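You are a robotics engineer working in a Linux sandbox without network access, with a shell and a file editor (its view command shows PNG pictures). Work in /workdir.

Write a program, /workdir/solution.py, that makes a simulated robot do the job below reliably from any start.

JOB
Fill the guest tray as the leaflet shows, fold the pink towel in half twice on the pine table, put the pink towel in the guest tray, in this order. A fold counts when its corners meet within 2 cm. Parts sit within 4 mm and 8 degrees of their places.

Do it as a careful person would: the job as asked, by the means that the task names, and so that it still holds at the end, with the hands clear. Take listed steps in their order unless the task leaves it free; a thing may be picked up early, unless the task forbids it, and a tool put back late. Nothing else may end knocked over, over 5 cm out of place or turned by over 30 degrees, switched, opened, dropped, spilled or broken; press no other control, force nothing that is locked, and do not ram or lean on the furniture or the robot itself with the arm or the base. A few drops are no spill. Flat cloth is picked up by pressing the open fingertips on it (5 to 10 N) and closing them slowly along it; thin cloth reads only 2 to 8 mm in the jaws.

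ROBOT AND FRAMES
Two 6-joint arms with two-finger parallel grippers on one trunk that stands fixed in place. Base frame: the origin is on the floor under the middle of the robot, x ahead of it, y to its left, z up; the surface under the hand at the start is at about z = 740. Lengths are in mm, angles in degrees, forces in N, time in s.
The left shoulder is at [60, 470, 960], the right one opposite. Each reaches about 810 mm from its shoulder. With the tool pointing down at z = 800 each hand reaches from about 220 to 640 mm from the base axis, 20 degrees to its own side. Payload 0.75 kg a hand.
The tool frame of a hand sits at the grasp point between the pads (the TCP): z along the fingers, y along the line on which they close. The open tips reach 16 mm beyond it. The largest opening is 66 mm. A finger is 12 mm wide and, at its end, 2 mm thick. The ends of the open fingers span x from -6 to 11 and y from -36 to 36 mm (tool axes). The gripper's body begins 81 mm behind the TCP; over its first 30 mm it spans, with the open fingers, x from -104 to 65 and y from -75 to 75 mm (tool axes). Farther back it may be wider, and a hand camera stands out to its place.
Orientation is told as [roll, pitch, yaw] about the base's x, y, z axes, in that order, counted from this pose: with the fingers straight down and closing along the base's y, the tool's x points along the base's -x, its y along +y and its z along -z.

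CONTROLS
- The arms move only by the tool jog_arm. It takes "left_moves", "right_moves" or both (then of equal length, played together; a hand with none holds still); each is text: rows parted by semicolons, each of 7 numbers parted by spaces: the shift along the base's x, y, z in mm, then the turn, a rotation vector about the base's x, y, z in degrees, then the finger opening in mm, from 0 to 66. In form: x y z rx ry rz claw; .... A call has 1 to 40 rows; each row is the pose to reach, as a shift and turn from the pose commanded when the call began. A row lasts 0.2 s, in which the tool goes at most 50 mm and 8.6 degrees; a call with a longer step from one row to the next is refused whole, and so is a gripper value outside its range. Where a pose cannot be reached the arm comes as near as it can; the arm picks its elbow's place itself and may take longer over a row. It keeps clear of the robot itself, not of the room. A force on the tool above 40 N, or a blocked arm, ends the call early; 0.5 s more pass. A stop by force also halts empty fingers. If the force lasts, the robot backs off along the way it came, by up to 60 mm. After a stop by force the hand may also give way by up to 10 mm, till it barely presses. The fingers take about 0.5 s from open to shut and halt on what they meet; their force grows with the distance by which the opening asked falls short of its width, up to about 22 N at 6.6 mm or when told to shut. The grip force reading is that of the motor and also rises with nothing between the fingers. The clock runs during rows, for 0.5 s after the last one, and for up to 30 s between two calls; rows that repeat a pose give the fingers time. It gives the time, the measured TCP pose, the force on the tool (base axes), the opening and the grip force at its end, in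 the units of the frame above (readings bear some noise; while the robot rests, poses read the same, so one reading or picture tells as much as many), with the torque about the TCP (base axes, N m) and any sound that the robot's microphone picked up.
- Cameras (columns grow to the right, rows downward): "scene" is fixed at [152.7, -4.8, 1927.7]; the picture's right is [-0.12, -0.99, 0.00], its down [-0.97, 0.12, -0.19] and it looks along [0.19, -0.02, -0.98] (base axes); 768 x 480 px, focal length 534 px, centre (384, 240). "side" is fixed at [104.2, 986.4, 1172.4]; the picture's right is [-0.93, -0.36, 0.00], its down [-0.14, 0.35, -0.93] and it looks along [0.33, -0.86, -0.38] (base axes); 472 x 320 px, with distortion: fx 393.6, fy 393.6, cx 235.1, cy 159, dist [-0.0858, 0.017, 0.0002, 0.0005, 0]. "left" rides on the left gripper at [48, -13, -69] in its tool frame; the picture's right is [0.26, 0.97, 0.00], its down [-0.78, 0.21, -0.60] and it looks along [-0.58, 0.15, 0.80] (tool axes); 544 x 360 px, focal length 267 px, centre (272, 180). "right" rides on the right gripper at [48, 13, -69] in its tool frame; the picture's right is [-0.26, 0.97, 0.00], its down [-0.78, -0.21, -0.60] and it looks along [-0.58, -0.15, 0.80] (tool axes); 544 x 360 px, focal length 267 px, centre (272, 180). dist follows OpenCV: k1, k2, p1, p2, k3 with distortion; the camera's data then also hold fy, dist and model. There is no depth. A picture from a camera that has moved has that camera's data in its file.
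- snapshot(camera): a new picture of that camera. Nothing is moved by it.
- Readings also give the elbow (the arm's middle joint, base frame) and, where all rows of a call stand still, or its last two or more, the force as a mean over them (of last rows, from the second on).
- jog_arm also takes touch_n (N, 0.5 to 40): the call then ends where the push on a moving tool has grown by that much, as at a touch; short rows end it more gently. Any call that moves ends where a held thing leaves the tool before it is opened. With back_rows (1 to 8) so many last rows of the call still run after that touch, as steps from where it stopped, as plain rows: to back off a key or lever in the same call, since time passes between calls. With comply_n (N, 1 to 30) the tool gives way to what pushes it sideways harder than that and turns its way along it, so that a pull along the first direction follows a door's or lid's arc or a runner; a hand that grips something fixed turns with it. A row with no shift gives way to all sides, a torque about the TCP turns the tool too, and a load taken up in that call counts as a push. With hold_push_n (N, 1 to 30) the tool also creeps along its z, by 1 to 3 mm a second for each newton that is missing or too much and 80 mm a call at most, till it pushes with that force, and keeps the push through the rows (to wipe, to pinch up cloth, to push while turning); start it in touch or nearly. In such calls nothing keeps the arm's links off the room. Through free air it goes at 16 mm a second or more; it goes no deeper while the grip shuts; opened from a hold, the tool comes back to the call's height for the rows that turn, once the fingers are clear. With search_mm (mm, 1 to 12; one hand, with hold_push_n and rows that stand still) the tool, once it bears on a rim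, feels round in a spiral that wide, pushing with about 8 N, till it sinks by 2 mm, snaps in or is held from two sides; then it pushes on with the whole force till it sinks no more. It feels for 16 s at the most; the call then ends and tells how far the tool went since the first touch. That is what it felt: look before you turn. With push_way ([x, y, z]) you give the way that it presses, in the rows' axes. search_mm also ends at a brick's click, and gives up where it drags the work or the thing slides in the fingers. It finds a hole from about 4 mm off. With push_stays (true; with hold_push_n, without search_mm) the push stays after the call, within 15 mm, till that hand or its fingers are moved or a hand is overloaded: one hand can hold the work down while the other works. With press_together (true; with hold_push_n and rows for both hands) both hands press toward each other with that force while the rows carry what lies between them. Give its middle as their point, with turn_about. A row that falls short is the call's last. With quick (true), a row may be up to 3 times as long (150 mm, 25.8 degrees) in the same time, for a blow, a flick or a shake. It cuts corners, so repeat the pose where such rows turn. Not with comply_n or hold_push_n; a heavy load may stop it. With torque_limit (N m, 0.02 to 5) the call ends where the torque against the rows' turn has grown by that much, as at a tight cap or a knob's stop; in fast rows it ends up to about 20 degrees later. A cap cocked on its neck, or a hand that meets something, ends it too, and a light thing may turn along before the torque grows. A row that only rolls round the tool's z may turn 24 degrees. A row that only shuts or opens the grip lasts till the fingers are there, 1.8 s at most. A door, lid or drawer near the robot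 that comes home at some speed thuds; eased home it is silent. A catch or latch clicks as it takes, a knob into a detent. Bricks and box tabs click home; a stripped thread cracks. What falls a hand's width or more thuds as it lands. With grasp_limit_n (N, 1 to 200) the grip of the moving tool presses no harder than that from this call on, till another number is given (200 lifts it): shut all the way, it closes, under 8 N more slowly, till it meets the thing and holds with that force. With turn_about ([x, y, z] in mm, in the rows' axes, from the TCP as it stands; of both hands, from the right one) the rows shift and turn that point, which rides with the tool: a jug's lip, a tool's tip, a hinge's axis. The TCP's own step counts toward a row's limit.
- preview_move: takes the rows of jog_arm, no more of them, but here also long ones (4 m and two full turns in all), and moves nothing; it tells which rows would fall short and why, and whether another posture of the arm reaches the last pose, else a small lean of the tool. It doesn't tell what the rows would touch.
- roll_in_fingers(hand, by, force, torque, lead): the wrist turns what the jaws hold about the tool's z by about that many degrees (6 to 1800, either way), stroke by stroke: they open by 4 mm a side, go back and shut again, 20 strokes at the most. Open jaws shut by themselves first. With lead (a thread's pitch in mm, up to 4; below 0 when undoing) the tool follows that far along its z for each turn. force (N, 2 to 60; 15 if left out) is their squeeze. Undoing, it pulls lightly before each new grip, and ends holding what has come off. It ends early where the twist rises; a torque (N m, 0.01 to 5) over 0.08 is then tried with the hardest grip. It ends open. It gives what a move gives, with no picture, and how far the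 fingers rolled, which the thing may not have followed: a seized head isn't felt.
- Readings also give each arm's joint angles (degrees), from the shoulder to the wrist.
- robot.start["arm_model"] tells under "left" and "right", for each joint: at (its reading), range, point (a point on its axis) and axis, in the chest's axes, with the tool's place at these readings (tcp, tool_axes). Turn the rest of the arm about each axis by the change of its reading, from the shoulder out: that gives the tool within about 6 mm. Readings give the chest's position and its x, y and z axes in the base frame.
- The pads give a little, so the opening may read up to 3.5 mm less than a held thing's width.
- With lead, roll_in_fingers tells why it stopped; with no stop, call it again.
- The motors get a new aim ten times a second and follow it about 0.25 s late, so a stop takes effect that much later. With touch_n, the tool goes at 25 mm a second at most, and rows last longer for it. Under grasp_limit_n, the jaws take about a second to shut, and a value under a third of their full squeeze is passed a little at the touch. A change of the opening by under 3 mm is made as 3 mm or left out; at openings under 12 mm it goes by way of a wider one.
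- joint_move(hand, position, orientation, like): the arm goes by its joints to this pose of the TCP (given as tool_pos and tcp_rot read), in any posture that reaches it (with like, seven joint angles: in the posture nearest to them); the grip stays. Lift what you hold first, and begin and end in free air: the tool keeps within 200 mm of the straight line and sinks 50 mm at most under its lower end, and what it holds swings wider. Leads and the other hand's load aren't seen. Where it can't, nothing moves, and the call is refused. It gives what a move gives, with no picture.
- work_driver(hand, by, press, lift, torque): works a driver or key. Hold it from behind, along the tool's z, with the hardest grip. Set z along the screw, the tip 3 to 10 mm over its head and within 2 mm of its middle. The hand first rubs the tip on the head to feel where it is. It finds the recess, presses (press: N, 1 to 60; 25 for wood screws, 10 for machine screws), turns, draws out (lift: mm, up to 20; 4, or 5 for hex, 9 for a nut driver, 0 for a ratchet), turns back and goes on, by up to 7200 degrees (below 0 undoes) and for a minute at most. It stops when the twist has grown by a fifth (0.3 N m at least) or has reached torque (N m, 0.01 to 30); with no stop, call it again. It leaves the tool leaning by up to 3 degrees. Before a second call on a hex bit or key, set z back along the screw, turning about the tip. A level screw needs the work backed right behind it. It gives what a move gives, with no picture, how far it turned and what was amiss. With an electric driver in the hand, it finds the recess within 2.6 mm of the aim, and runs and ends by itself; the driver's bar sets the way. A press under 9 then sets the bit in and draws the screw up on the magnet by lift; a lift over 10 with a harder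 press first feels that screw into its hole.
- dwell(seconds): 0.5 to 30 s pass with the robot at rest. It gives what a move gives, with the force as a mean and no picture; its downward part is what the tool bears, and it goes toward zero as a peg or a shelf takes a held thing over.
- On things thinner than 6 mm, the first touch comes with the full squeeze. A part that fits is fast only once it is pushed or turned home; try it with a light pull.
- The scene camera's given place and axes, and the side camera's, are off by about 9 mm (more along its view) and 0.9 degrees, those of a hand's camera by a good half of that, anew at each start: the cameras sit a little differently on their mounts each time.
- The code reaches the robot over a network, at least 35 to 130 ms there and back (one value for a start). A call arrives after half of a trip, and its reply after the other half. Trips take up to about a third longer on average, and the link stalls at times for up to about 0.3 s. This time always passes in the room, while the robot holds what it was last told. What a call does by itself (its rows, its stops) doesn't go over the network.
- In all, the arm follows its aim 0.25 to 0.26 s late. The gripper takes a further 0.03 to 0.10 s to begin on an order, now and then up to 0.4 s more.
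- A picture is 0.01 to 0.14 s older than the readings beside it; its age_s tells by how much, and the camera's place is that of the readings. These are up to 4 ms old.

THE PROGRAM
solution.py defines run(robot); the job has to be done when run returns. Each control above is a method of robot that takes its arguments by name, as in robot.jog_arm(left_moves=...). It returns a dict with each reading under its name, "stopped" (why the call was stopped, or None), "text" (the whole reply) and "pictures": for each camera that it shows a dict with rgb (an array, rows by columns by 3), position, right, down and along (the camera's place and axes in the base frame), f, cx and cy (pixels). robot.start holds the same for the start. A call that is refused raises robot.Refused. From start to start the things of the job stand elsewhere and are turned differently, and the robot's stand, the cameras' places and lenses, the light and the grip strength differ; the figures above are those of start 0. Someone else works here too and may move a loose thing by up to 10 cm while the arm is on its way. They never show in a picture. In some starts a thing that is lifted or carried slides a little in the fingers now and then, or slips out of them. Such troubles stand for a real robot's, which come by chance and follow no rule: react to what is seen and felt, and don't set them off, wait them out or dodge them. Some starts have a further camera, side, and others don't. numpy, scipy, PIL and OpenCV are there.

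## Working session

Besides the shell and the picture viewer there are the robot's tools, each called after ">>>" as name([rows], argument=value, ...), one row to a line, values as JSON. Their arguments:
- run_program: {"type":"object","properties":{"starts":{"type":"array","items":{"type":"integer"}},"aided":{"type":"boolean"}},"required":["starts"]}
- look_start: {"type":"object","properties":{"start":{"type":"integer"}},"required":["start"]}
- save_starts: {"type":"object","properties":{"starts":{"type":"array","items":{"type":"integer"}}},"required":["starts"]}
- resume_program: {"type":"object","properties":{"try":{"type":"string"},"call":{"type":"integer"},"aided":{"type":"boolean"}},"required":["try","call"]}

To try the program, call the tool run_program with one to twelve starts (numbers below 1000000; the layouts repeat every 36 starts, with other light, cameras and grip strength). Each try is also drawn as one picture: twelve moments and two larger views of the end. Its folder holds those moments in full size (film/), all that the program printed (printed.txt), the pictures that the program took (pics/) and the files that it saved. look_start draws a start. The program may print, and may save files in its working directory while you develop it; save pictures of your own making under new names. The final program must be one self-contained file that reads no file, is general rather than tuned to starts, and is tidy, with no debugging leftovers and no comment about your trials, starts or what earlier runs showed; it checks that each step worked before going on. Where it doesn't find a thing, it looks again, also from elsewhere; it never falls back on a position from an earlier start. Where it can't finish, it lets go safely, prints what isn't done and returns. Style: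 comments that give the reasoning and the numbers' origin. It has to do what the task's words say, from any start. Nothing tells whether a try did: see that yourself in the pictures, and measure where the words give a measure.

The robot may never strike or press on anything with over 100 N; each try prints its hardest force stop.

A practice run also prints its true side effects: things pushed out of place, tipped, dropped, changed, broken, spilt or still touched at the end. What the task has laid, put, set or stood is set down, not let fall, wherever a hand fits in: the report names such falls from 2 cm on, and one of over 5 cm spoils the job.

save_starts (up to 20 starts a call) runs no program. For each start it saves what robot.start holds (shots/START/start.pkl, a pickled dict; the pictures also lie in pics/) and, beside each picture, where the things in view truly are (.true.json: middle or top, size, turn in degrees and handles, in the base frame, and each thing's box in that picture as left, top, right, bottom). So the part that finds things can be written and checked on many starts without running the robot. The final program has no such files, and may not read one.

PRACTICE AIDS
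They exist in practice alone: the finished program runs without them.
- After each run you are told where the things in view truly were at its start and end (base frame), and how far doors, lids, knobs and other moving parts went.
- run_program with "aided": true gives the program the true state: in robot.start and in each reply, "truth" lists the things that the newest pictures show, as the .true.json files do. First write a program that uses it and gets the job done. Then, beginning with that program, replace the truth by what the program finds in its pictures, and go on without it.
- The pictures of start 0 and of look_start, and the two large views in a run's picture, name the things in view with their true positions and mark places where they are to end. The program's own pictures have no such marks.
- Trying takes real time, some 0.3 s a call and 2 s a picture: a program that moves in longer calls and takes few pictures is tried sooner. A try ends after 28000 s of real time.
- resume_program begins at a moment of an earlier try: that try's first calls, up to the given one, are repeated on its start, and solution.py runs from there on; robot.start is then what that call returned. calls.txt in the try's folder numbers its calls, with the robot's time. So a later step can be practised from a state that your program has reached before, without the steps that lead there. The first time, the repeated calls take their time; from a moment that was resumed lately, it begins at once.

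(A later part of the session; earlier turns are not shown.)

```bash
cd /workdir; ls src dev; wc -l src/*.py; cat src/80_run.py; cat dev/main.py; cat dev/main2.py; cat dev/hooks.py
```

```text
dev:
base.py
brief.sh
build.sh
cal_dish.py
cal_dish2.py
cal_tray.py
cal_tray2.py
col.py
col2.py
corners078.pkl
crop.py
ed.py
endcheck.py
exp1.py
exp10.py
exp11.py
exp12.py
exp13.py
exp14.py
exp15.py
exp16.py
exp17.py
exp18.py
exp19.py
exp2.py
exp20.py
exp21.py
exp22.py
exp23.py
exp24.py
exp25.py
exp26.py
exp27.py
exp28.py
exp29.py
exp3.py
exp30.py
exp31.py
exp32.py
exp33.py
exp4.py
exp5.py
exp6.py
exp7.py
exp8.py
exp9.py
fits.py
fs.py
hooks.py
hp.py
jt.py
jt2.py
jt3.py
last.py
last.sh
leaf.py
lg.sh
lp.py
lq.py
lr.py
lv.py
main.py
main2.py
mont.py
mv.py
near.py
off.py
offt.py
pc.py
pics.py
pin.py
pk.py
reg.py
replay.py
rp.py
sc.py
sc2.py
sc3.py
sc4.py
sc5.py
sc6.py
sc7.py
show.py
sl.py
sp.py
src_0130
src_0150
src_0320
src_0435
src_0540
src_0755
src_0845
st.py
stops.py
story.sh
t1.py
t10.py
t11.py
t12.py
t13.py
t14.py
t15.py
t16.py
t17.py
t18.py
t19.py
t2.py
t20.py
t21.py
t22.py
t23.py
t24.py
t25.py
t26.py
t27.py
t28.py
t29.py
t3.py
t30.py
t31.py
t32.py
t33.py
t34.py
t35.py
t36.py
t37.py
t38.py
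t39.py
t4.py
t40.py
t5.py
t6.py
t7.py
t8.py
t9.py
tc.py
tile.py
tl.sh
tl5.sh
top.py
tr.py
trace.py
tri.sh
ts.py
tw.py
tw2.py
vis.py

src:
10_motion.py
20_shapes.py
30_vision.py
40_table.py
50_parts.py
60_cloth.py
70_towel.py
80_run.py
   353 src/10_motion.py
    74 src/20_shapes.py
   499 src/30_vision.py
   172 src/40_table.py
   410 src/50_parts.py
   159 src/60_cloth.py
   606 src/70_towel.py
    23 src/80_run.py
  2296 total


# --------------------------------------------------------------------------
# The job
# --------------------------------------------------------------------------

def run(robot):
    table = Table(robot)
    filler, folder = Filler(table), Folder(table)
    nothing = "the tray is not filled, and the towel is neither folded nor in the tray"
    # The last step only looks, unless the towel has disturbed a part.
    for step, worker, undone in ((table.survey, filler, nothing), (filler.fill, filler, nothing),
                                 (folder.work, folder, "the towel does not lie folded in the tray"),
                                 (filler.fill, filler, "a part has left its place in the tray")):
        try:
            step()
        except Failed as failure:
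            with contextlib.suppress(Failed):
                worker.recover()
                table.park()
            print("Not done: %s (%s)." % (undone, failure))
            return
    print("Done: the tray is filled, and the folded towel lies in it.")
LIMIT=1250
_step=Folder.step
def _lim(self,shape):
    if self.rig.time>LIMIT and self.folds==0 and shape.area<0.7*LENGTH*WIDTH: raise RuntimeError('time')
    return _step(self,shape)
Folder.step=_lim
@guarded
def run(robot):
    T=Table(robot); T.side='side' in robot.start['pictures']
    T.survey(); F=Filler(T); F.fill(); checkpoint('filled',T); log('FILLED',T.rig.time)
    Folder(T).work(); show(T,'DONE'); F.fill(); print('done',T.rig.time)
LIMIT=1330; MEET=31.0
RNG=np.random.default_rng(int(os.getcwd().split('start')[-1])+1000*int(os.getcwd().split('/')[-1][:3])) if 'start' in os.getcwd() else None
FACTORS=dict(span=(4,16),land1=(28,33),aside=(40,55),depth=(30,36),brush=(22,38),h2=(17,24),drag=(16,26))
_step=Folder.step; _first=Folder.first_fold
def first(F,held):
    V.update({k:o[RNG.integers(2)] for k,o in FACTORS.items()}); log('TRIAL',{k:V[k] for k in FACTORS}); _first(F,held)
Folder.first_fold=first
_take=Folder.take_packet
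def take(F): stack(True); log('  before',stack()); _take(F)
Folder.take_packet=take
def _lim(self,shape):
    if self.rig.time>LIMIT and (self.mishaps>2 or self.folds==0 and shape.area<0.7*LENGTH*WIDTH): raise RuntimeError('time')
    if _step(self,shape):
        show(self.table,'DONE')
        if self.rig.time>LIMIT: return True
        raise Spoilt('again')
Folder.step=_lim
@guarded
def run(robot):
    T=Table(robot); T.side='side' in robot.start['pictures']
    T.survey(); F=Filler(T); F.fill(); checkpoint('filled',T); log('FILLED',T.rig.time)
    Folder(T).work(); F.fill(); print('done',T.rig.time)

# ---- dev hooks
import pickle, time, traceback, os
np.set_printoptions(linewidth=200,suppress=True,precision=1)
_log=open(os.environ.get('LOGFILE','log.txt'),'w')
def log(*a): print(*a,file=_log,flush=True)
def truth(r,name='pink towel'):
    for t in r.get('truth',[]):
        if t['name']==name and 'top' not in t: return t
class _Rec(list):
    f=None
    def append(s,e):
        if 'LOGFILE' not in os.environ:
            s.f=s.f or open('log.pkl','wb'); pickle.dump(e,s.f); s.f.flush()
        list.append(s,None)
REC=_Rec(); TRUTH={}; CALLS=[]
class Recorder:
    def __init__(s,robot): s.r=robot; s.start=robot.start; s.Refused=robot.Refused; CALLS.append(('start',{},robot.start))
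    def __getattr__(s,n):
        def f(**k):
            r=getattr(s.r,n)(**k); CALLS.append((n,k,{a:b for a,b in r.items() if a!='pictures'}))
            for t in r.get('truth') or []:
                if 'top' not in t: TRUTH[t['name']]=t
            if r.get('stopped'): log('STOP',r['stopped'])
            return r
        return f
def _rec_look(self,name):
    r=self.rig.robot.snapshot(camera=name); h=self.cameras[name].holder
    REC.append(dict(cam=name,pic=r['pictures'][name],q=h and h.q.copy(),width=h and h.width,truth=r.get('truth'),time=getattr(self.rig,'time',0)))
    log('LOOK',len(REC)-1,name,'t=%.1f'%getattr(self.rig,'time',0),'call',len(CALLS)-1)
    return self.take_in(name,r['pictures'][name])
World.look=_rec_look
def err(t):
    T=TRUTH.get(t.name)
    if T is None or t.local is None: return ''
    p,A=t.pose(); c=p+A[:,2]*t.solid[:,2].max()/2
    return 'err %s%s tilt %.1f/%s'%(c-T['centre'],' yaw %.1f'%wrap(t.yaw-T['yaw']-90,180) if 'soap' in t.name or 'tray' in t.name else '',np.degrees(np.arccos(min(1,A[2,2]))),T.get('tilt'))
_fit=World.fit; ONFIT=[]
def _log_fit(self,view,thing,*a,**k):
    self.last=None; ok=_fit(self,view,thing,*a,**k); L=self.last
    if L: log('   fit',thing.name,ok,'%d/%d/%d chi %.1f sd %.2f'%(L['good'].sum(),L['shown'].sum(),len(L['good']),L['chi'],L['misfit'][L['good']].std() if L['good'].any() else 9),err(thing) if ok else '')
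    for f in ONFIT: f(self,view,thing,ok,L)
    return ok
World.fit=_log_fit
def guarded(main):
    def run(robot):
        try: main(Recorder(robot))
        except Failed as e: print('FAILED',e); log('FAILED',e)
        except SystemError: pass
        except Exception as e: log(traceback.format_exc()); print('CRASH',repr(e)[:200])
        finally:
            if 'LOGFILE' not in os.environ: pickle.dump(CALLS,open('calls.pkl','wb'))
    return run
# checkpoints for resume_program
class _P(pickle.Pickler):
    def persistent_id(s,o):
        if isinstance(o,Recorder): return ('robot','')
        if isinstance(o,type) and globals().get(o.__name__) is o and o.__module__==Table.__module__: return ('class',o.__name__)
class _U(pickle.Unpickler):
    def persistent_load(s,p): return s.robot if p[0]=='robot' else globals()[p[1]]
BASE=[0]
def checkpoint(name,obj):
    n=BASE[0]+len(CALLS)-1; log('CHECKPOINT',name,'call',n,'t',obj.rig.time)
    if 'LOGFILE' not in os.environ:
        with open('ck_%s.pkl'%name,'wb') as f: _P(f).dump((n,obj))
def restore(robot,path):
    u=_U(open(path,'rb')); u.robot=robot; n,obj=u.load(); BASE[0]=n; return obj
def film(T,*cams):
    for c in cams:
        if c=='side' and not getattr(T,'side',True): continue
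        try: r=T.rig.robot.snapshot(camera=c)
        except T.rig.robot.Refused: T.side=False; continue
        h=T.world.cameras[c].holder if c!='side' else None
        REC.append(dict(cam=c,pic=r['pictures'][c],q=h and h.q.copy(),width=h and h.width,truth=r.get('truth'),time=T.rig.time))
    t=TRUTH.get('pink towel'); L,R=T.rig.hands
    log('FILM',len(REC)-1,'t%.0f'%T.rig.time,t and (np.int32(t['own_corners']).tolist(),t['lies_open']),'L',L.place.round(),L.width,'R',R.place.round(),R.width)
    return t and np.array(t['own_corners'])
```

```bash
cd /workdir; cat src/50_parts.py
```

```text
# --------------------------------------------------------------------------
# Filling the tray
# --------------------------------------------------------------------------

# The leaflet's order. For each part: its width in the jaws, and the height at
# which the pads take it, so that the tips stay over the rim of its seat.
PARTS = {"soap dish": (56, 17.5), "guest soap": (40, 20), "tumbler": (56, 62),
         "guest shampoo": (30, 48), "guest lotion": (30, 48)}
OBLONG = ("soap dish", "guest soap")
PAD = np.array([2.5, 0.0, 10.0])         # the middle of the pads' ends, in tool axes
DISH_FLOOR, DISH_WALL = 4.0, 3.2
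# Spreads, in tool axes, of a thing just gripped and of one that may have slid or swung.
GRIPPED, SLID = (1, 0.7, 0.7, 0.7, 1, 1.5), (6, 1, 8, 2, 12, 3)
NUDGED = (1.5, 1.5, 0, 0, 0, 0.5)        # in base axes, of a thing that may have been touched


class Grasp:
    """A way to take a thing: the tool's pose in the thing's frame."""

    def __init__(self, cost, point, axes, width, opening):
        self.cost, self.point, self.width, self.opening = cost, np.array(point, float), width, opening
        self.local = (self.point - axes @ PAD, axes)

    def tool(self, pose):
        return compose(pose, self.local)


class Filler:
    """Brings the parts to their seats. Only the right hand reaches the tray,
    so the left one sets a part down between the arms for it."""

    def __init__(self, table):
        self.table, self.rig, self.world = table, table.rig, table.world
        self.gripped = 0.0                   # the opening at which the last thing was taken
        self.spurned = []                    # the hand's headings at which this part would not go in
        self.done = set()                    # the parts that have been seen in their seats

    def seat(self, thing):
        """The thing that this one sits in, its pose there, and the seat's depth."""
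        if thing.name == "guest soap":
            dish = self.table.things["soap dish"]
            return dish, compose(dish.pose(), (DISH_FLOOR * UP, np.eye(3))), 20 - DISH_FLOOR
        tray = self.table.tray
        return tray, compose(tray.pose(), (np.array([*POCKETS[thing.name][0], POCKET_Z]), np.eye(3))), BOARD_Z - POCKET_Z

    def is_seated(self, thing):
        """Judged at its top, which is what the pictures show and which tells a lean too."""
        if thing.name == "guest soap" and self.table.things["soap dish"].local is None:
            return False
        p, axes = relative(self.seat(thing)[1], thing.pose())
        off = p + thing.solid[:, 2].max() * (axes[:, 2] - UP)
        askew = abs(wrap(heading(axes[:, 0]), 180)) if thing.name in OBLONG else 0
        lean = np.degrees(np.arccos(min(1, axes[2, 2])))
        # A round thing has 1.5 mm of play in its pocket; on the rim, its top would be 8 mm off or more.
        # Once a part has passed, only a gross change counts, as the scene camera errs by 3 mm.
        slack = 2 if thing in self.done else 1
        return max(norm(off[:2]), abs(off[2])) < slack * (3.2 if thing.name in OBLONG else 5) and max(askew, lean) < slack * 6

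    def grasps(self, thing, final):
        """The ways to take a thing. For the seat they must be neat; for a
        handover an oblong thing may be taken askew, and the dish by a wall."""
        width, height = PARTS[thing.name]
        turns, tilts = range(0, 360, 180 if thing.name in OBLONG else 15), range(-16, 25 if final else 49, 8)
        if thing.name == "guest soap" and norm(thing.place - self.seat(thing)[1][0]) < 15:
            height, tilts = 24.5, (0,)       # in the dish, only its top can be had
        if not thing.upright:
            # The jaws close level across it, and the tool leans one way to take it and the other way to stand it up.
            up = heading(thing.pose()[1][2])
            for side, tilt, along, out, opening in itertools.product((-1, 1), range(10, 81, 10), (0, 15), (0, 4), (OPEN, width + 12)):
                axes = tool_axes(up + 90 + 90 * side, side * tilt)
                point = (height - along) * UP + out * thing.pose()[1][2]
                if not final:
                    yield Grasp(0.3 * abs(tilt - 45) + along + 3 * out + 0.3 * (OPEN - opening), point, axes, width, min(opening, OPEN))
            return
        ways = [(0, turn, [0, 0, height], width, min(OPEN, width + 26)) for turn in turns]
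        if not final and thing.name == "guest soap" and len(tilts) > 1:
            ways = [(abs(askew), turn + askew, [0, 0, 14], width, OPEN) for turn in turns for askew in range(-30, 31, 10)]
        if not final and thing.name == "soap dish":
            for turn, askew, side in itertools.product(range(0, 360, 90), range(-30, 31, 15), (-1, 1)):
                wall = toward(turn + 90) * side * (np.array([42.5, 28, 0]) - DISH_WALL / 2)
                ways.append((40 + abs(askew), turn + askew, wall + 16 * UP, DISH_WALL, 28))
        for (cost, turn, point, width, opening), tilt in itertools.product(ways, tilts):
            yield Grasp(cost + 0.5 * abs(tilt - 3), point, tool_axes(turn, tilt), width, opening)

    def strain(self, hand, pose, opening, heights):
        """The cost of a tool pose: a twisted wrist, a stretched arm and things
        close by all count. It is infinite where the pose cannot be had."""
        if not (hand.can_reach(*pose) and hand.can_reach(*raised(pose, 50))):
            return np.inf
        q, points = hand.joints(*pose), gripper_points(hand, opening)
        blocked = [self.table.clearance(points, pose, level) < 3 for level in heights]
        if blocked[0]:
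            return np.inf
        return 0.08 * abs(q[5]) + 0.1 * abs(q[3]) + 1.5 * max(0, 55 - q[2]) + 15 * sum(blocked)

    def surroundings(self, thing, seated):
        """Height maps with wider and wider margins. At its seat the fingers
        go in beside the walls, for which the heights in PARTS allow."""
        without = [thing, self.table.tray, self.seat(thing)[0]] if seated else [thing]
        # The towel gives way round a thing that has fallen onto it.
        heap = 0 if thing.dropped and self.world.heap[cells(thing.place)] else HEAP_HEIGHT
        return [self.table.heights(without, margin, heap) for margin in (4, 8, 16, 28)]

    def turns(self, thing, pose):
        """The poses that are as good as this one."""
        return [(pose[0], pose[1] @ rot_z(turn)) for turn in range(0, 360, 180 if thing.name in OBLONG else 15)]

    def transfer(self, hand, thing, start, here, targets, there, final):
        """The cheapest way for a hand to take a thing from the pose `start`
        to one of the (cost, pose) targets: its cost, the grasp and the target."""
        best, onward = (np.inf, None, None), {}
        costs = [(grasp.cost + self.strain(hand, grasp.tool(start), grasp.opening, here), grasp)
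                 for grasp in self.grasps(thing, final)]
        for cost, grasp in sorted(costs, key=lambda pair: pair[0]):
            if cost + min([np.inf] + [more for more, _ in targets]) >= best[0]:
                break
            # How a round thing is put down depends on the tool's lean alone.
            key = grasp if thing.name in OBLONG else round(grasp.local[1][2, 0], 2)
            if key not in onward:
                onward[key] = min(((more + self.strain(hand, grasp.tool(pose), grasp.width + 10, there), pose)
                                   for more, target in targets for pose in self.turns(thing, target)), key=lambda pair: pair[0])
            if cost + onward[key][0] < best[0]:
                best = (cost + onward[key][0], grasp, onward[key][1])
        return best

    def plan(self, thing):
        """The next move for this thing: the hand, what it takes, its grasp, and
        where it sets that down, which is None for the seat."""
        left, right = self.rig.hands
        seat = self.seat(thing)[1]
        at_seat, around = self.surroundings(thing, True), self.surroundings(thing, False)
        here = at_seat if norm(thing.place - seat[0]) < 15 and thing.upright else around
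        cost, grasp, _ = self.transfer(right, thing, thing.pose(), here, [(0, seat)], at_seat, True)
        if cost < 90:
            return right, thing, grasp, None
        plans = [(cost, right, grasp, None)]
        spots = [(place, rot_z(right.bearing(place) + turn)) for place in self.free_spots(thing, (left, right), 45)
                 for turn in ((-40, 0, 40) if thing.name in OBLONG else (0,))]
        spots = [(self.transfer(right, thing, spot, around, [(20, seat)], at_seat, True)[0], spot) for spot in spots]
        plans += [(cost, hand, grasp, spot) for hand in (left, right)
                  for cost, grasp, spot in [self.transfer(hand, thing, thing.pose(), here, spots, around, False)]]
        cost, hand, grasp, spot = min(plans, key=lambda plan: plan[0])
        if cost < np.inf:
            return hand, thing, grasp, spot
        # Another part is in the way: the nearest one is moved to where there is room.
        loose = [other for other in map(self.table.things.get, PARTS)
                 if other is not thing and other.local is not None and not self.is_seated(other)]
        for other in sorted(loose, key=lambda other: norm(other.place - thing.place)):
            around = self.surroundings(other, False)
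            for hand in (left, right):
                spots = [(0, (place, rot_z(other.yaw))) for place in self.free_spots(other, (hand,), 110, 0.1)]
                cost, grasp, spot = self.transfer(hand, other, other.pose(), around, spots, around, False)
                if cost < np.inf and norm(other.place - thing.place) < 220:
                    return hand, other, grasp, spot
        raise Failed("no way was found to take it to the tray")

    def free_spots(self, thing, hands, wanted, nearby=0.0):
        """Some places on the bare table that these hands reach, if possible with
        so much room. `nearby` is the cost of each millimetre from the thing."""
        table = self.table
        room = CELL * ndimage.distance_transform_edt(table.top & (table.heights([thing], 0) == TABLE_Z))
        room -= np.linalg.norm(thing.solid[:, :2], axis=1).max()
        cost = np.where(room < 8, np.inf, 2 * np.maximum(wanted - room, 0))
        cost += nearby * np.linalg.norm(GROUND - thing.place, axis=-1)
        for hand in hands:
            # The upright tool reaches 570 mm, a leaning one 690.
            away = np.linalg.norm(GROUND[..., :2] - hand.shoulder[:2], axis=-1)
            cost += np.where((away > 690) | (away < 260), np.inf, np.maximum(away - 530, 0))
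        spots = []
        while len(spots) < 5 and cost.min() < np.inf:
            spots.append(GROUND[np.unravel_index(cost.argmin(), cost.shape)])
            cost[np.linalg.norm(GROUND - spots[-1], axis=-1) < 40] = np.inf
        return spots

    def glance(self, hand, thing=None):
        """Look with this hand and fit all that stands about, but for `thing`."""
        view = self.world.look(hand.name)
        fitted = [other for other in self.table.things.values()
                  if other is not thing and other.local is not None and not other.holder
                  and self.world.fit(view, other, least=0.12 if other is self.table.tray else 0.35)]
        return view, fitted

    def pick(self, hand, thing, grasp):
        """Close in on the thing, looking twice on the way, and lift it."""
        rig, world = self.rig, self.world
        planned = thing.pose()
        pose = grasp.tool(planned)
        over = thing.corners()[:, 2].max() - (pose[0] + pose[1] @ PAD)[2] + 16
        self.table.travel({hand: (pose[0] + (over + 10) * UP - 45 * pose[1][:, 2], pose[1], grasp.opening)})
        for height in (over, 0):
            view, _ = self.glance(hand, thing)
            if not self.table.follow(view, thing, thing.place):
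                thing.local = None
                raise Failed("the %s is not where it was" % thing.name)
            if norm(thing.place - planned[0]) > 25 or thing.pose()[1][:, 2] @ planned[1][:, 2] < 0.9:
                raise Failed("the %s has been moved" % thing.name)
            if self.is_seated(thing):
                self.done.add(thing)
                raise Failed("the %s looks seated from close by, but not from afar" % thing.name)
            pose = grasp.tool(thing.pose())
            if height == 0:
                rig.settle(hand, raised(pose, over), max(1.5, (grasp.opening - grasp.width) / 5))
            rig.move({hand: [raised(pose, height)]}, 18)
        rig.settle(hand, pose, 1.5, 2)
        rig.expect({hand: pose})
        # Gently up to the thing, then with the full force.
        rig.play({hand: [(*hand.pose(), opening) for opening in (*np.linspace(hand.opening, grasp.width - 2, 4)[1:], 0)]}, False)
        thing.handled = True
        if not max(1.5, grasp.width - 4.5) < hand.width < 1.3 * grasp.width + 3:
            world.loosen([thing], NUDGED)
            raise Failed("the fingers missed the %s" % thing.name)
        # The jaws have centred it between them and, unless they stay wide, squared it to them.
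        p, axes = relative(hand.pose(), thing.pose())
        taken = p + axes @ grasp.point
        if thing.name in OBLONG and hand.width < grasp.width + 1.5:
            axes = rot_vec(wrap(heading(axes.T @ [0, 1, 0]), 90) * axes[:, 2]) @ axes
        thing.local, thing.holder = (taken * [1, 0, 1] - axes @ grasp.point, axes), hand
        world.doubt(thing, GRIPPED)
        self.gripped = hand.width
        rig.move({hand: [raised(hand.pose(), 15 if thing.upright else 40)]}, 8)
        self.check_hold(world.look(hand.name), thing)

    def check_hold(self, view, thing):
        """Make sure that the thing is still held, and fit it; a slide is allowed
        for only if it does not fit as it was."""
        hand, world = thing.holder, self.world
        if self.rig.stopped or hand.width < max(1.5, self.gripped - 6):
            raise Failed("the %s has slipped" % thing.name)
        first, cov = thing.local, world.cov.copy()
        for spread in (None, SLID):
            if spread:
                world.doubt(thing, spread)
            if world.fit(view, thing, 0.7):
                log('   hold',hand.width,relative(first,thing.local)[0],turn_between(first[1],thing.local[1]))
                return
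        # Reflections can spoil part of the outline, and a wall grip hides most of it.
        world.cov = cov
        world.fit(view, thing, 0.4)
        log('   hold unseen',hand.width)

    def carrying(self, thing, target):
        """The tool pose that brings the held thing to the target pose."""
        return compose(target, inverse(thing.local))

    def carry(self, hand, thing, goal):
        """Travel with a load in stages of 45 mm, feeling the grip after each: a
        bottle that has slid down to its cap would drag the tray along."""
        last = hand.pose()
        for corner in self.table.route(hand, goal, 13, self.table.heights(margin=16)) + [goal]:
            stages = rows_needed(last, corner, 45, 40)
            for k in range(1, stages + 1):
                if norm(corner[0] - last[0]) + norm(turn_between(last[1], corner[1])) > 2:
                    self.rig.move({hand: [blend(last, corner, k / stages)]}, 24)
                if self.rig.stopped or hand.width < max(1.5, self.gripped - 6):
                    raise Failed("the %s has slipped" % thing.name)
            last = corner
        self.rig.expect({hand: goal})

    def let_go(self, hand, thing, opening, fall=0.0):
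        """Open where the thing stands, rise clear of it, and see it stand."""
        thing.local, thing.holder, held = (thing.place - fall * UP, rot_z(thing.yaw)), None, hand.width
        thing.dropped = False
        for _ in range(4):
            self.rig.grip({hand: min(OPEN, held + opening)}, relax=not fall)
            if hand.width > held + 2.5:
                break
            # The tips have wedged in the seat and would lift it: try 3 mm higher.
            self.rig.grip({hand: 0})
            self.rig.move({hand: [raised(hand.pose(), 3)]})
        rise = thing.corners()[:, 2].max() - hand.place[2] + TIP
        self.rig.move({hand: [raised(hand.pose(), max(rise, 0) + 25)]}, 12)
        z, spread = self.world.footing(thing.place)
        if z == TABLE_Z:
            thing.local = (at_height(thing.place, z), thing.local[1])
        self.world.doubt(thing, np.minimum(spread, (4, 4, 2, 2, 2, 4)))
        self.table.follow(self.glance(hand, thing)[0], thing, thing.place)

    def set_down(self, hand, thing, spot):
        self.carry(hand, thing, raised(self.carrying(thing, spot), 15))
        self.check_hold(self.glance(hand)[0], thing)
        self.rig.move({hand: [raised(self.carrying(thing, spot), height) for height in (6, -3)]}, 6, free=False)
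        self.let_go(hand, thing, 24)

    def insert(self, hand, thing):
        """Steer the thing over its seat by the hand's camera, which shows both, and lower it in."""
        rig, world, tray = self.rig, self.world, self.table.tray
        _, seat, depth = self.seat(thing)
        heights = self.surroundings(thing, True)
        # A shadow beside the tray can pass for its edge, so a new attempt is made with a new view.
        turn = np.argmin([self.strain(hand, pose, hand.width + 10, heights)
                          + sum(20 for old in self.spurned if abs(wrap(heading(pose[1][:, 1]) - old)) < 40)
                          for pose in (self.carrying(thing, pose) for pose in self.turns(thing, seat))])
        inside = [tray] + [other for other in map(self.table.things.get, PARTS) if other.local is not None and self.is_seated(other)]

        def over(height, aside=0):
            p, axes = self.turns(thing, self.seat(thing)[1])[turn]
            return self.carrying(thing, (p + aside + height * UP, axes))

        def look():
            view, fitted = self.glance(hand)
            self.check_hold(view, thing)
            return fitted

        self.carry(hand, thing, over(max(depth + 14, 32)))
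        if not set(inside) & set(look()):
            view = world.look("scene")
            if not any(world.fit(view, other) for other in inside):
                raise Failed("the tray is not where it was")
        for aside in [np.zeros(3)] * 3 + [1.6 * toward(angle) for angle in (180, 0, 60, 240, 120, 300)]:
            if not hand.can_reach(*over(0)) and norm(turn_between(over(0)[1], hand.axes)) > 4:
                break    # it has swung in the jaws
            rig.approach(hand, over(depth + 3, aside))
            look()
            if rig.settle(hand, over(depth + 3, aside), 0.9) > 1.6:
                continue
            log('   above',relative(self.seat(thing)[1],thing.pose())[0])
            # Fingers that open below the seat's rim wedge in it, so the thing may have to fall a few millimetres.
            tips = -(thing.local[1].T @ (thing.local[0] - TIP * UP))[2]
            fall = max(0.0, depth + (5.5 if thing.name == "guest soap" else 2) - tips)
            # A first short way in tells whether it stands on the rim, before much force builds up.
            height = hand.place[2]
            rig.move({hand: [over(depth - 4, aside)]}, 2.5, free=False)
            log('   first',height-hand.place[2])
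            if height - hand.place[2] > 4.2:
                rig.move({hand: [over(fall if fall > 2 else fall - 2.5, aside)]}, 3, free=fall > 2)
            world.loosen(inside, NUDGED)
            for other in inside[1:]:
                world.loosen([other], 0.2 * np.array(NUDGED))
            look()
            log('   down',relative(self.seat(thing)[1],thing.pose())[0],fall)
            off = thing.place - self.seat(thing)[1][0]
            if norm(off[:2]) < 3 and off[2] < fall + (2.3 if thing.name == "soap dish" else 3.3):
                self.let_go(hand, thing, 5 if thing.name == "guest soap" else 7, fall)
                log('   released',relative(self.seat(thing)[1],thing.pose())[0])
                self.spurned = []
                return
        self.spurned.append(heading(hand.axes[:, 1]))
        raise Failed("the %s does not go into its seat" % thing.name)

    def put_aside(self, hand, thing):
        """Stand a held thing on the bare table, right below it if there is room."""
        if hand.width < self.gripped - 6:
            # Only a bottle's cap is that much narrower; its middle is 72 mm up.
            p, axes = thing.local
            thing.local = (p + axes[:, 2] * (axes[:, 2] @ (PAD - p) - 72), axes)
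            self.gripped = hand.width
        heights = self.surroundings(thing, False)
        places = [at_height(thing.place, TABLE_Z)] + self.free_spots(thing, (hand,), 30, 0.5)
        spots = [(self.strain(hand, self.carrying(thing, pose), hand.width + 24, heights) + 0.5 * norm(place - thing.place), pose)
                 for place in places for pose in self.turns(thing, (place, rot_z(thing.yaw)))
                 if self.table.clearance(thing.solid, raised(pose, 1), heights[1]) > 0 and self.table.top[cells(place)]]
        self.set_down(hand, thing, min(spots, key=lambda spot: spot[0])[1])

    def recover(self):
        """After a mishap: put down what is still held, and open."""
        for thing in self.table.things.values():
            hand = thing.holder
            if hand and hand.width > 1.5 and not self.rig.stopped:
                try:
                    self.put_aside(hand, thing)
                except (Failed, ValueError) as failure:
                    log('FAILED aside',failure)
            if thing.holder:
                thing.dropped = True
                z, spread = self.world.footing(thing.place, True)
                if hand.width > 1.5 and thing.upright and not self.rig.stopped:
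                    self.rig.move({hand: [raised(hand.pose(), z - thing.place[2])]}, 6, free=False)
                thing.local, thing.holder = (at_height(thing.place, z), rot_z(thing.yaw)), None
                self.world.doubt(thing, spread)
        for hand in self.rig.hands:
            if hand.opening == 0:
                self.rig.grip({hand: min(OPEN, hand.width + 12)})

    def bring(self, thing, seen):
        """Move a thing one step nearer to its seat."""
        if thing.dropped or not (seen and thing.upright):
            self.table.search(thing)
            if self.is_seated(thing):
                self.done.add(thing)
                return
        hand, taken, grasp, spot = self.plan(thing)
        log('PLAN',taken.name,hand.name,'tilt %.0f'%np.degrees(np.arccos(-grasp.local[1][2,2])),'w',grasp.width,'spot',spot and spot[0],'' if taken.upright else 'LYING')
        self.pick(hand, taken, grasp)
        if spot:
            self.set_down(hand, taken, spot)
        else:
            self.insert(hand, thing)

    def fill(self):
        """Work on the first part that is not in its seat, until all are."""
        parts, trouble, tries = list(map(self.table.things.get, PARTS)), "it keeps being moved", []
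        while True:
            view = self.table.overview()
            seen = [thing for thing in self.table.things.values() if self.table.follow(view, thing)]
            loose = [thing for thing in parts if thing.local is None or not self.is_seated(thing)
                     or thing not in seen and thing not in self.done]
            self.done = set(parts) - set(loose)
            if not loose:
                return
            tries.append(loose[0])
            if tries.count(loose[0]) > 12:
                raise Failed("the %s is not in its place: %s" % (loose[0].name, trouble))
            try:
                self.bring(loose[0], loose[0] in seen)
            except Failed as failure:
                trouble = str(failure)
                log('FAILED',trouble)
                self.recover()
```

```bash
cd /workdir; cat src/20_shapes.py src/40_table.py
```

```text
# --------------------------------------------------------------------------
# The things' shapes, in mm, each about the middle of its foot
# --------------------------------------------------------------------------

def ring(z, half_x, half_y=None, corner=None):
    """Points round a level circle, or round a rectangle with rounded corners."""
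    half_y = half_x if half_y is None else half_y
    corner = half_x if corner is None else corner
    a = np.radians(np.arange(5.625, 360, 11.25))
    return np.stack([np.sign(np.cos(a)) * (half_x - corner) + corner * np.cos(a),
                     np.sign(np.sin(a)) * (half_y - corner) + corner * np.sin(a), np.full(len(a), z)], 1)


class Piece:
    """A convex piece of a thing, whose outline shows as an edge of `colour`.
    The points `cut` close it where the thing goes on, so no edge is sought there."""

    def __init__(self, colour, points, cut=()):
        self.colour = colour
        self.points = np.vstack([*points, *cut])
        self.cut = np.arange(len(self.points)) >= sum(map(len, points))

    def beyond(self, normal, level):
        """What is left of it beyond a plane, or None."""
        depth = self.points @ normal - level
        if depth.min() >= 0 or depth.max() <= 0:
            return self if depth.min() >= 0 else None
        kept, lost = depth > 0, depth <= 0
        t = (depth[kept, None] / (depth[kept, None] - depth[lost]))[..., None]
        crossings = (self.points[kept, None] * (1 - t) + self.points[lost] * t).reshape(-1, 3)
        return Piece(self.colour, [self.points[kept & ~self.cut]], [self.points[kept & self.cut], crossings])


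def bottle(colour):
    # The white label hides the colour below z = 38.
    return [Piece(colour, [ring(56, 15), ring(64, 10.5)], [ring(38, 15)]),
            Piece(colour, [ring(78, 10.5), ring(79, 9.7)], [ring(64, 10.5)])]


def finger_section(side, width, back):
    """The corners of a finger's cross-section so far back from its tip, in
    tool axes. It is a wedge; the slopes come from its outline at five openings."""
    return np.array([[x, side * (width / 2 + y), TIP - back]
                     for x in (-2.5 - 0.365 * back, 7.5 + 0.193 * back) for y in (0.1 * back, 1.6 + 0.447 * back)])


def finger_pair(width):
    return [Piece("dark", [finger_section(side, width, 0)], [finger_section(side, width, 30)]) for side in (-1, 1)]


# The tray's pockets: middle, then half sizes and corner radius. They are cut into a board at z = 12.
BOARD_Z, POCKET_Z, TRAY_HEIGHT = 12.0, 5.0, 24.0
TRAY_HALF = np.array([140.0, 146.0])
POCKETS = {"soap dish": ((-78.0, -95.9), (44.4, 30.1, 0.5)), "tumbler": ((89.8, -95.9), (28.5,)),
           "guest shampoo": ((11.9, -117.5), (16.5,)), "guest lotion": ((11.9, -74.4), (16.5,))}
# The two compartments inside the walls: the middle of each one's floor, and its half sizes.
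BOARD = (np.array([0.0, -95.5, BOARD_Z]), np.array([131.5, 42.0]))
TOWEL_BAY = (np.array([0.0, 47.0, POCKET_Z]), np.array([133.0, 92.0]))

SHAPES = {
    "guest tray": [Piece("dark", [ring(z, *TRAY_HALF, 0.5) for z in (0, TRAY_HEIGHT)])]
    + [Piece("dark", [ring(BOARD_Z, *size) + [*middle, 0]]) for middle, size in POCKETS.values()],
    "soap dish": [Piece("white", [ring(20, 42.5, 28, 8.6), ring(19, 43, 28.5, 9.1)], [ring(10, 42.5, 28, 8.6)])],
    "guest soap": [Piece("yellow", [ring(z, 33 - k, 20 - k, 6 - k) for z, k in ((0, 4), (1.2, 1.2), (4, 0), (20, 0), (22.8, 1.2), (24, 4))])],
    # The tumbler's lower wall mirrors the wood and is no use.
    "tumbler": [Piece("teal", [ring(87.5, 28)], [ring(65, 27.5)])],
    "guest shampoo": bottle("orange"),
    "guest lotion": bottle("purple"),
}
# Each thing as one convex solid that stands on z = 0.
SOLIDS = {name: np.vstack([piece.points for piece in pieces] + [pieces[0].points * [1, 1, 0]])
          for name, pieces in SHAPES.items()}


# --------------------------------------------------------------------------
# The table: what stands on it, and how the hands get about above it
# --------------------------------------------------------------------------

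CELL = 4.0
CORNER = np.array([120.0, -800.0])       # of the map, whose rows run along x
GROUND = np.stack(np.meshgrid(CORNER[0] + CELL * np.arange(200), CORNER[1] + CELL * np.arange(400), [TABLE_Z],
                              indexing="ij"), -1)[:, :, 0]
HEAP_HEIGHT, LEAFLET_HEIGHT = 65.0, 270.0


def cells(points):
    """The map's (row, column) under each point."""
    return tuple(np.clip(((points[..., :2] - CORNER) / CELL).round().astype(int), 0, np.array(GROUND.shape[:2]) - 1).T)


def hull_mask(rows, columns):
    mask = np.zeros(GROUND.shape[:2], np.uint8)
    return cv2.fillConvexPoly(mask, cv2.convexHull(np.stack([columns, rows], 1).astype(np.int32)), 1) > 0


def gripper_points(hand, width):
    """Points all over the gripper, in tool axes: the fingers, the underside
    of the body as the robot's description gives it, and the camera."""
    fingers = [finger_section(side, width, back) for side in (-1, 1) for back in (0, 8, 16, 25, 35, 50, 65, 80, 97)]
    body = [[x, y, -81] for x in np.linspace(-104, 65, 12) for y in np.linspace(-75, 75, 11) if abs(y) < 35 or abs(x) < 45]
    camera = np.array(list(itertools.product((-16, 0, 16), repeat=3))) + [54, -14 * hand.side, -74]
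    return np.vstack(fingers + [body, camera, ring(-120, 55)[::2], ring(-160, 50)[::2]])


class Table:
    """Keeps a map of heights and moves the hands clear of it."""

    def __init__(self, robot):
        self.rig = Rig(robot)
        self.world = World(self.rig)
        self.things = self.world.things
        self.tray = self.things["guest tray"]
        self.top = self.towel = self.leaflet = np.zeros(GROUND.shape[:2], bool)

    def heights(self, without=(), margin=8.0, heap=HEAP_HEIGHT):
        """The height of what is in the way at each cell, widened by a margin."""
        heights = np.maximum(self.towel * heap, self.leaflet * LEAFLET_HEIGHT)
        for thing in self.things.values():
            if thing.local is not None and thing not in without and not thing.holder:
                own = hull_mask(*cells(thing.corners())) * (thing.corners()[:, 2].max() - TABLE_Z)
                for middle, half in (BOARD, TOWEL_BAY) if thing is self.tray else ():
                    own[hull_mask(*cells((ring(0, *half, 1) + middle) @ thing.local[1].T + thing.place))] = middle[2]
                heights = np.maximum(heights, own)
        size = 2 * int(margin / CELL) + 1
        return TABLE_Z + cv2.dilate(heights, cv2.getStructuringElement(cv2.MORPH_ELLIPSE, (size, size)))

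    def bulk(self, hand):
        """The gripper and what it holds, as points in tool axes."""
        held = [thing.solid @ thing.local[1].T + thing.local[0] for thing in self.things.values() if thing.holder is hand]
        return np.vstack([gripper_points(hand, hand.width)] + held)

    @staticmethod
    def clearance(points, pose, heights):
        points = points @ pose[1].T + pose[0]
        return (points[:, 2] - heights[cells(points)]).min()

    def route(self, hand, goal, clear, heights):
        """Three poses on one level that lead to over the goal. The level is as
        low as is safe, and a load goes round tall things, so that it falls least if it slips."""
        points, start = self.bulk(hand), hand.pose()
        half = hand.between(start, goal, 0.5)

        def through(via):
            poses = [blend(a, b, t) for a, b in ((start, via), (via, goal)) for t in np.linspace(0, 1, 25)]
            level = max(pose[0][2] + clear - self.clearance(points, pose, heights) for pose in poses)
            poses = [raised(pose, max(0, level - pose[0][2])) for pose in poses]
            awkward = sum(not hand.can_pass(*pose) for pose in poses[2:-2:3])
            return level + 0.1 * (norm(via[0] - start[0]) + norm(goal[0] - via[0])) + 1000 * awkward, [poses[0], poses[25], poses[-1]]

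        routes = [through(half)]
        if routes[0][0] > 1500 or any(thing.holder is hand for thing in self.things.values()):
            spots = GROUND[::10, ::10][ndimage.binary_erosion(self.top, iterations=8)[::10, ::10]] + (half[0][2] - TABLE_Z) * UP
            routes += [through((spot, half[1])) for spot in spots
                       if norm(spot - half[0]) < 0.6 * norm(goal[0] - start[0]) and hand.can_reach(spot, half[1])]
        return min(routes, key=lambda route: route[0])[1]

    def travel(self, goals, clear=15.0, step=40.0):
        """Bring each hand to its pose: straight up, across, and straight down."""
        heights = self.heights(margin=16)
        self.rig.move({hand: self.route(hand, goal, clear, heights) + [goal] for hand, goal in goals.items()}, step)
        self.rig.expect(goals)

    def park(self, *hands):
        """Beside the shoulders, where the arms hide nothing from the scene camera."""
        goals = {hand: (np.array([230, 630 * hand.side, 1020.0]), tool_axes(20 * hand.side))
                 for hand in hands or self.rig.hands}
        away = {hand: goal for hand, goal in goals.items() if norm(hand.place - goal[0]) > 40}
        if away:
            heights = self.heights(margin=16)
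            self.rig.move({hand: self.route(hand, goal, 40, heights) + [goal] for hand, goal in away.items()}, 48)
        for hand, goal in goals.items():
            if not hand.in_step or norm(hand.place - goal[0]) > 40 or abs(hand.q[3]) > 90:
                self.rig.jump(hand, *goal)

    def overview(self):
        """Park, and map the table from the scene camera. Returns the view."""
        self.park()
        view = self.world.look("scene")
        uv = view.project(GROUND)
        wood, pink, white = ((sample(view.likeness(colour), uv) > 0.5) & view.within(uv, 0) for colour in ("wood", "pink", "white"))
        self.top = hull_mask(*np.nonzero(blobs(ndimage.binary_opening(wood, iterations=3))[0]))
        self.towel = np.any(blobs(ndimage.binary_opening(pink, iterations=2), 100) + [np.zeros_like(pink)], axis=0)
        self.world.heap = hull_mask(*np.nonzero(self.towel)) if self.towel.any() else self.towel
        # The leaflet is the one white thing on the table of over 100 square centimetres.
        sheets = blobs(ndimage.binary_opening(white & ndimage.binary_erosion(self.top, iterations=3)), 10000 / CELL ** 2)
        self.leaflet = hull_mask(*np.nonzero(sheets[0])) if sheets else np.zeros_like(white)
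        return view

    def look_pose(self, hand, target, tool, distance):
        """A pose with these tool axes from which the target shows just beyond the fingertips."""
        eye, axes = self.world.cameras[hand.name].local
        return target - tool @ (eye + distance * axes @ unit([0, -0.3, 1])), tool

    def follow(self, view, thing, near=None):
        """Fit a thing where it was, or else find it where it has got to. To the
        scene camera a bottle is 14 px wide, so its colour in the old place will do."""
        bottle = thing.pieces[0].colour in ("orange", "purple")
        if thing.local is not None and (self.world.fit(view, thing) or bottle and not view.hand and view.shows(thing)):
            return True
        return self.world.find(view, thing, near)

    def tour(self, first=None):
        """Views of the hands' cameras from all over the table, beginning at a place."""
        spots = [np.array([x, y, TABLE_Z]) for y in range(-500, 501, 250) for x in (400, 640)]
        if first is not None:
            spots = [first] + sorted(spots, key=lambda spot: norm(spot - first))
        for spot in spots:
            hand = self.rig.left if spot[1] > 0 else self.rig.right
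            self.park(*(other for other in self.rig.hands if other is not hand))
            self.travel({hand: self.look_pose(hand, spot, tool_axes(hand.bearing(spot), 10), 340)}, 50)
            yield self.world.look(hand.name)

    def search(self, thing):
        if not any(self.follow(view, thing) for view in self.tour(thing.local and thing.place)):
            raise Failed("the %s is not to be seen" % thing.name)

    def survey(self):
        """Find the things, then let each hand look at them from several sides,
        which tells the filter the arm's errors."""
        rig, world = self.rig, self.world
        for hand in rig.hands:
            rig.jump(hand, at_height(hand.place, max(hand.place[2], 1020)), hand.axes)
        view = self.overview()
        for thing in self.things.values():
            world.find(view, thing)
        for thing in (self.tray, self.things["tumbler"]):
            if thing.local is None:
                self.search(thing)
        parts = [thing.place for thing in self.things.values() if thing is not self.tray and thing.local is not None]
        targets = {rig.left: np.mean(parts, axis=0), rig.right: self.tray.place}
        with_fingers = set()
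        for turn, tilt, distance in ((0, 0, 360), (55, 12, 340), (10, -18, 300), (-55, 10, 340), (-10, 32, 330)):
            poses = {hand: self.look_pose(hand, target, tool_axes(hand.bearing(target) + turn * hand.side, tilt), distance)
                     for hand, target in targets.items()}
            self.travel(poses, 50)
            for hand in rig.hands:
                view = world.look(hand.name)
                if hand not in with_fingers and world.find_fingers(view):
                    with_fingers.add(hand)
                for thing in self.things.values():
                    if thing.local is not None:
                        world.fit(view, thing, least=0.35)
        if len(with_fingers) < 2:
            raise Failed("a hand's camera does not show its fingers")
```

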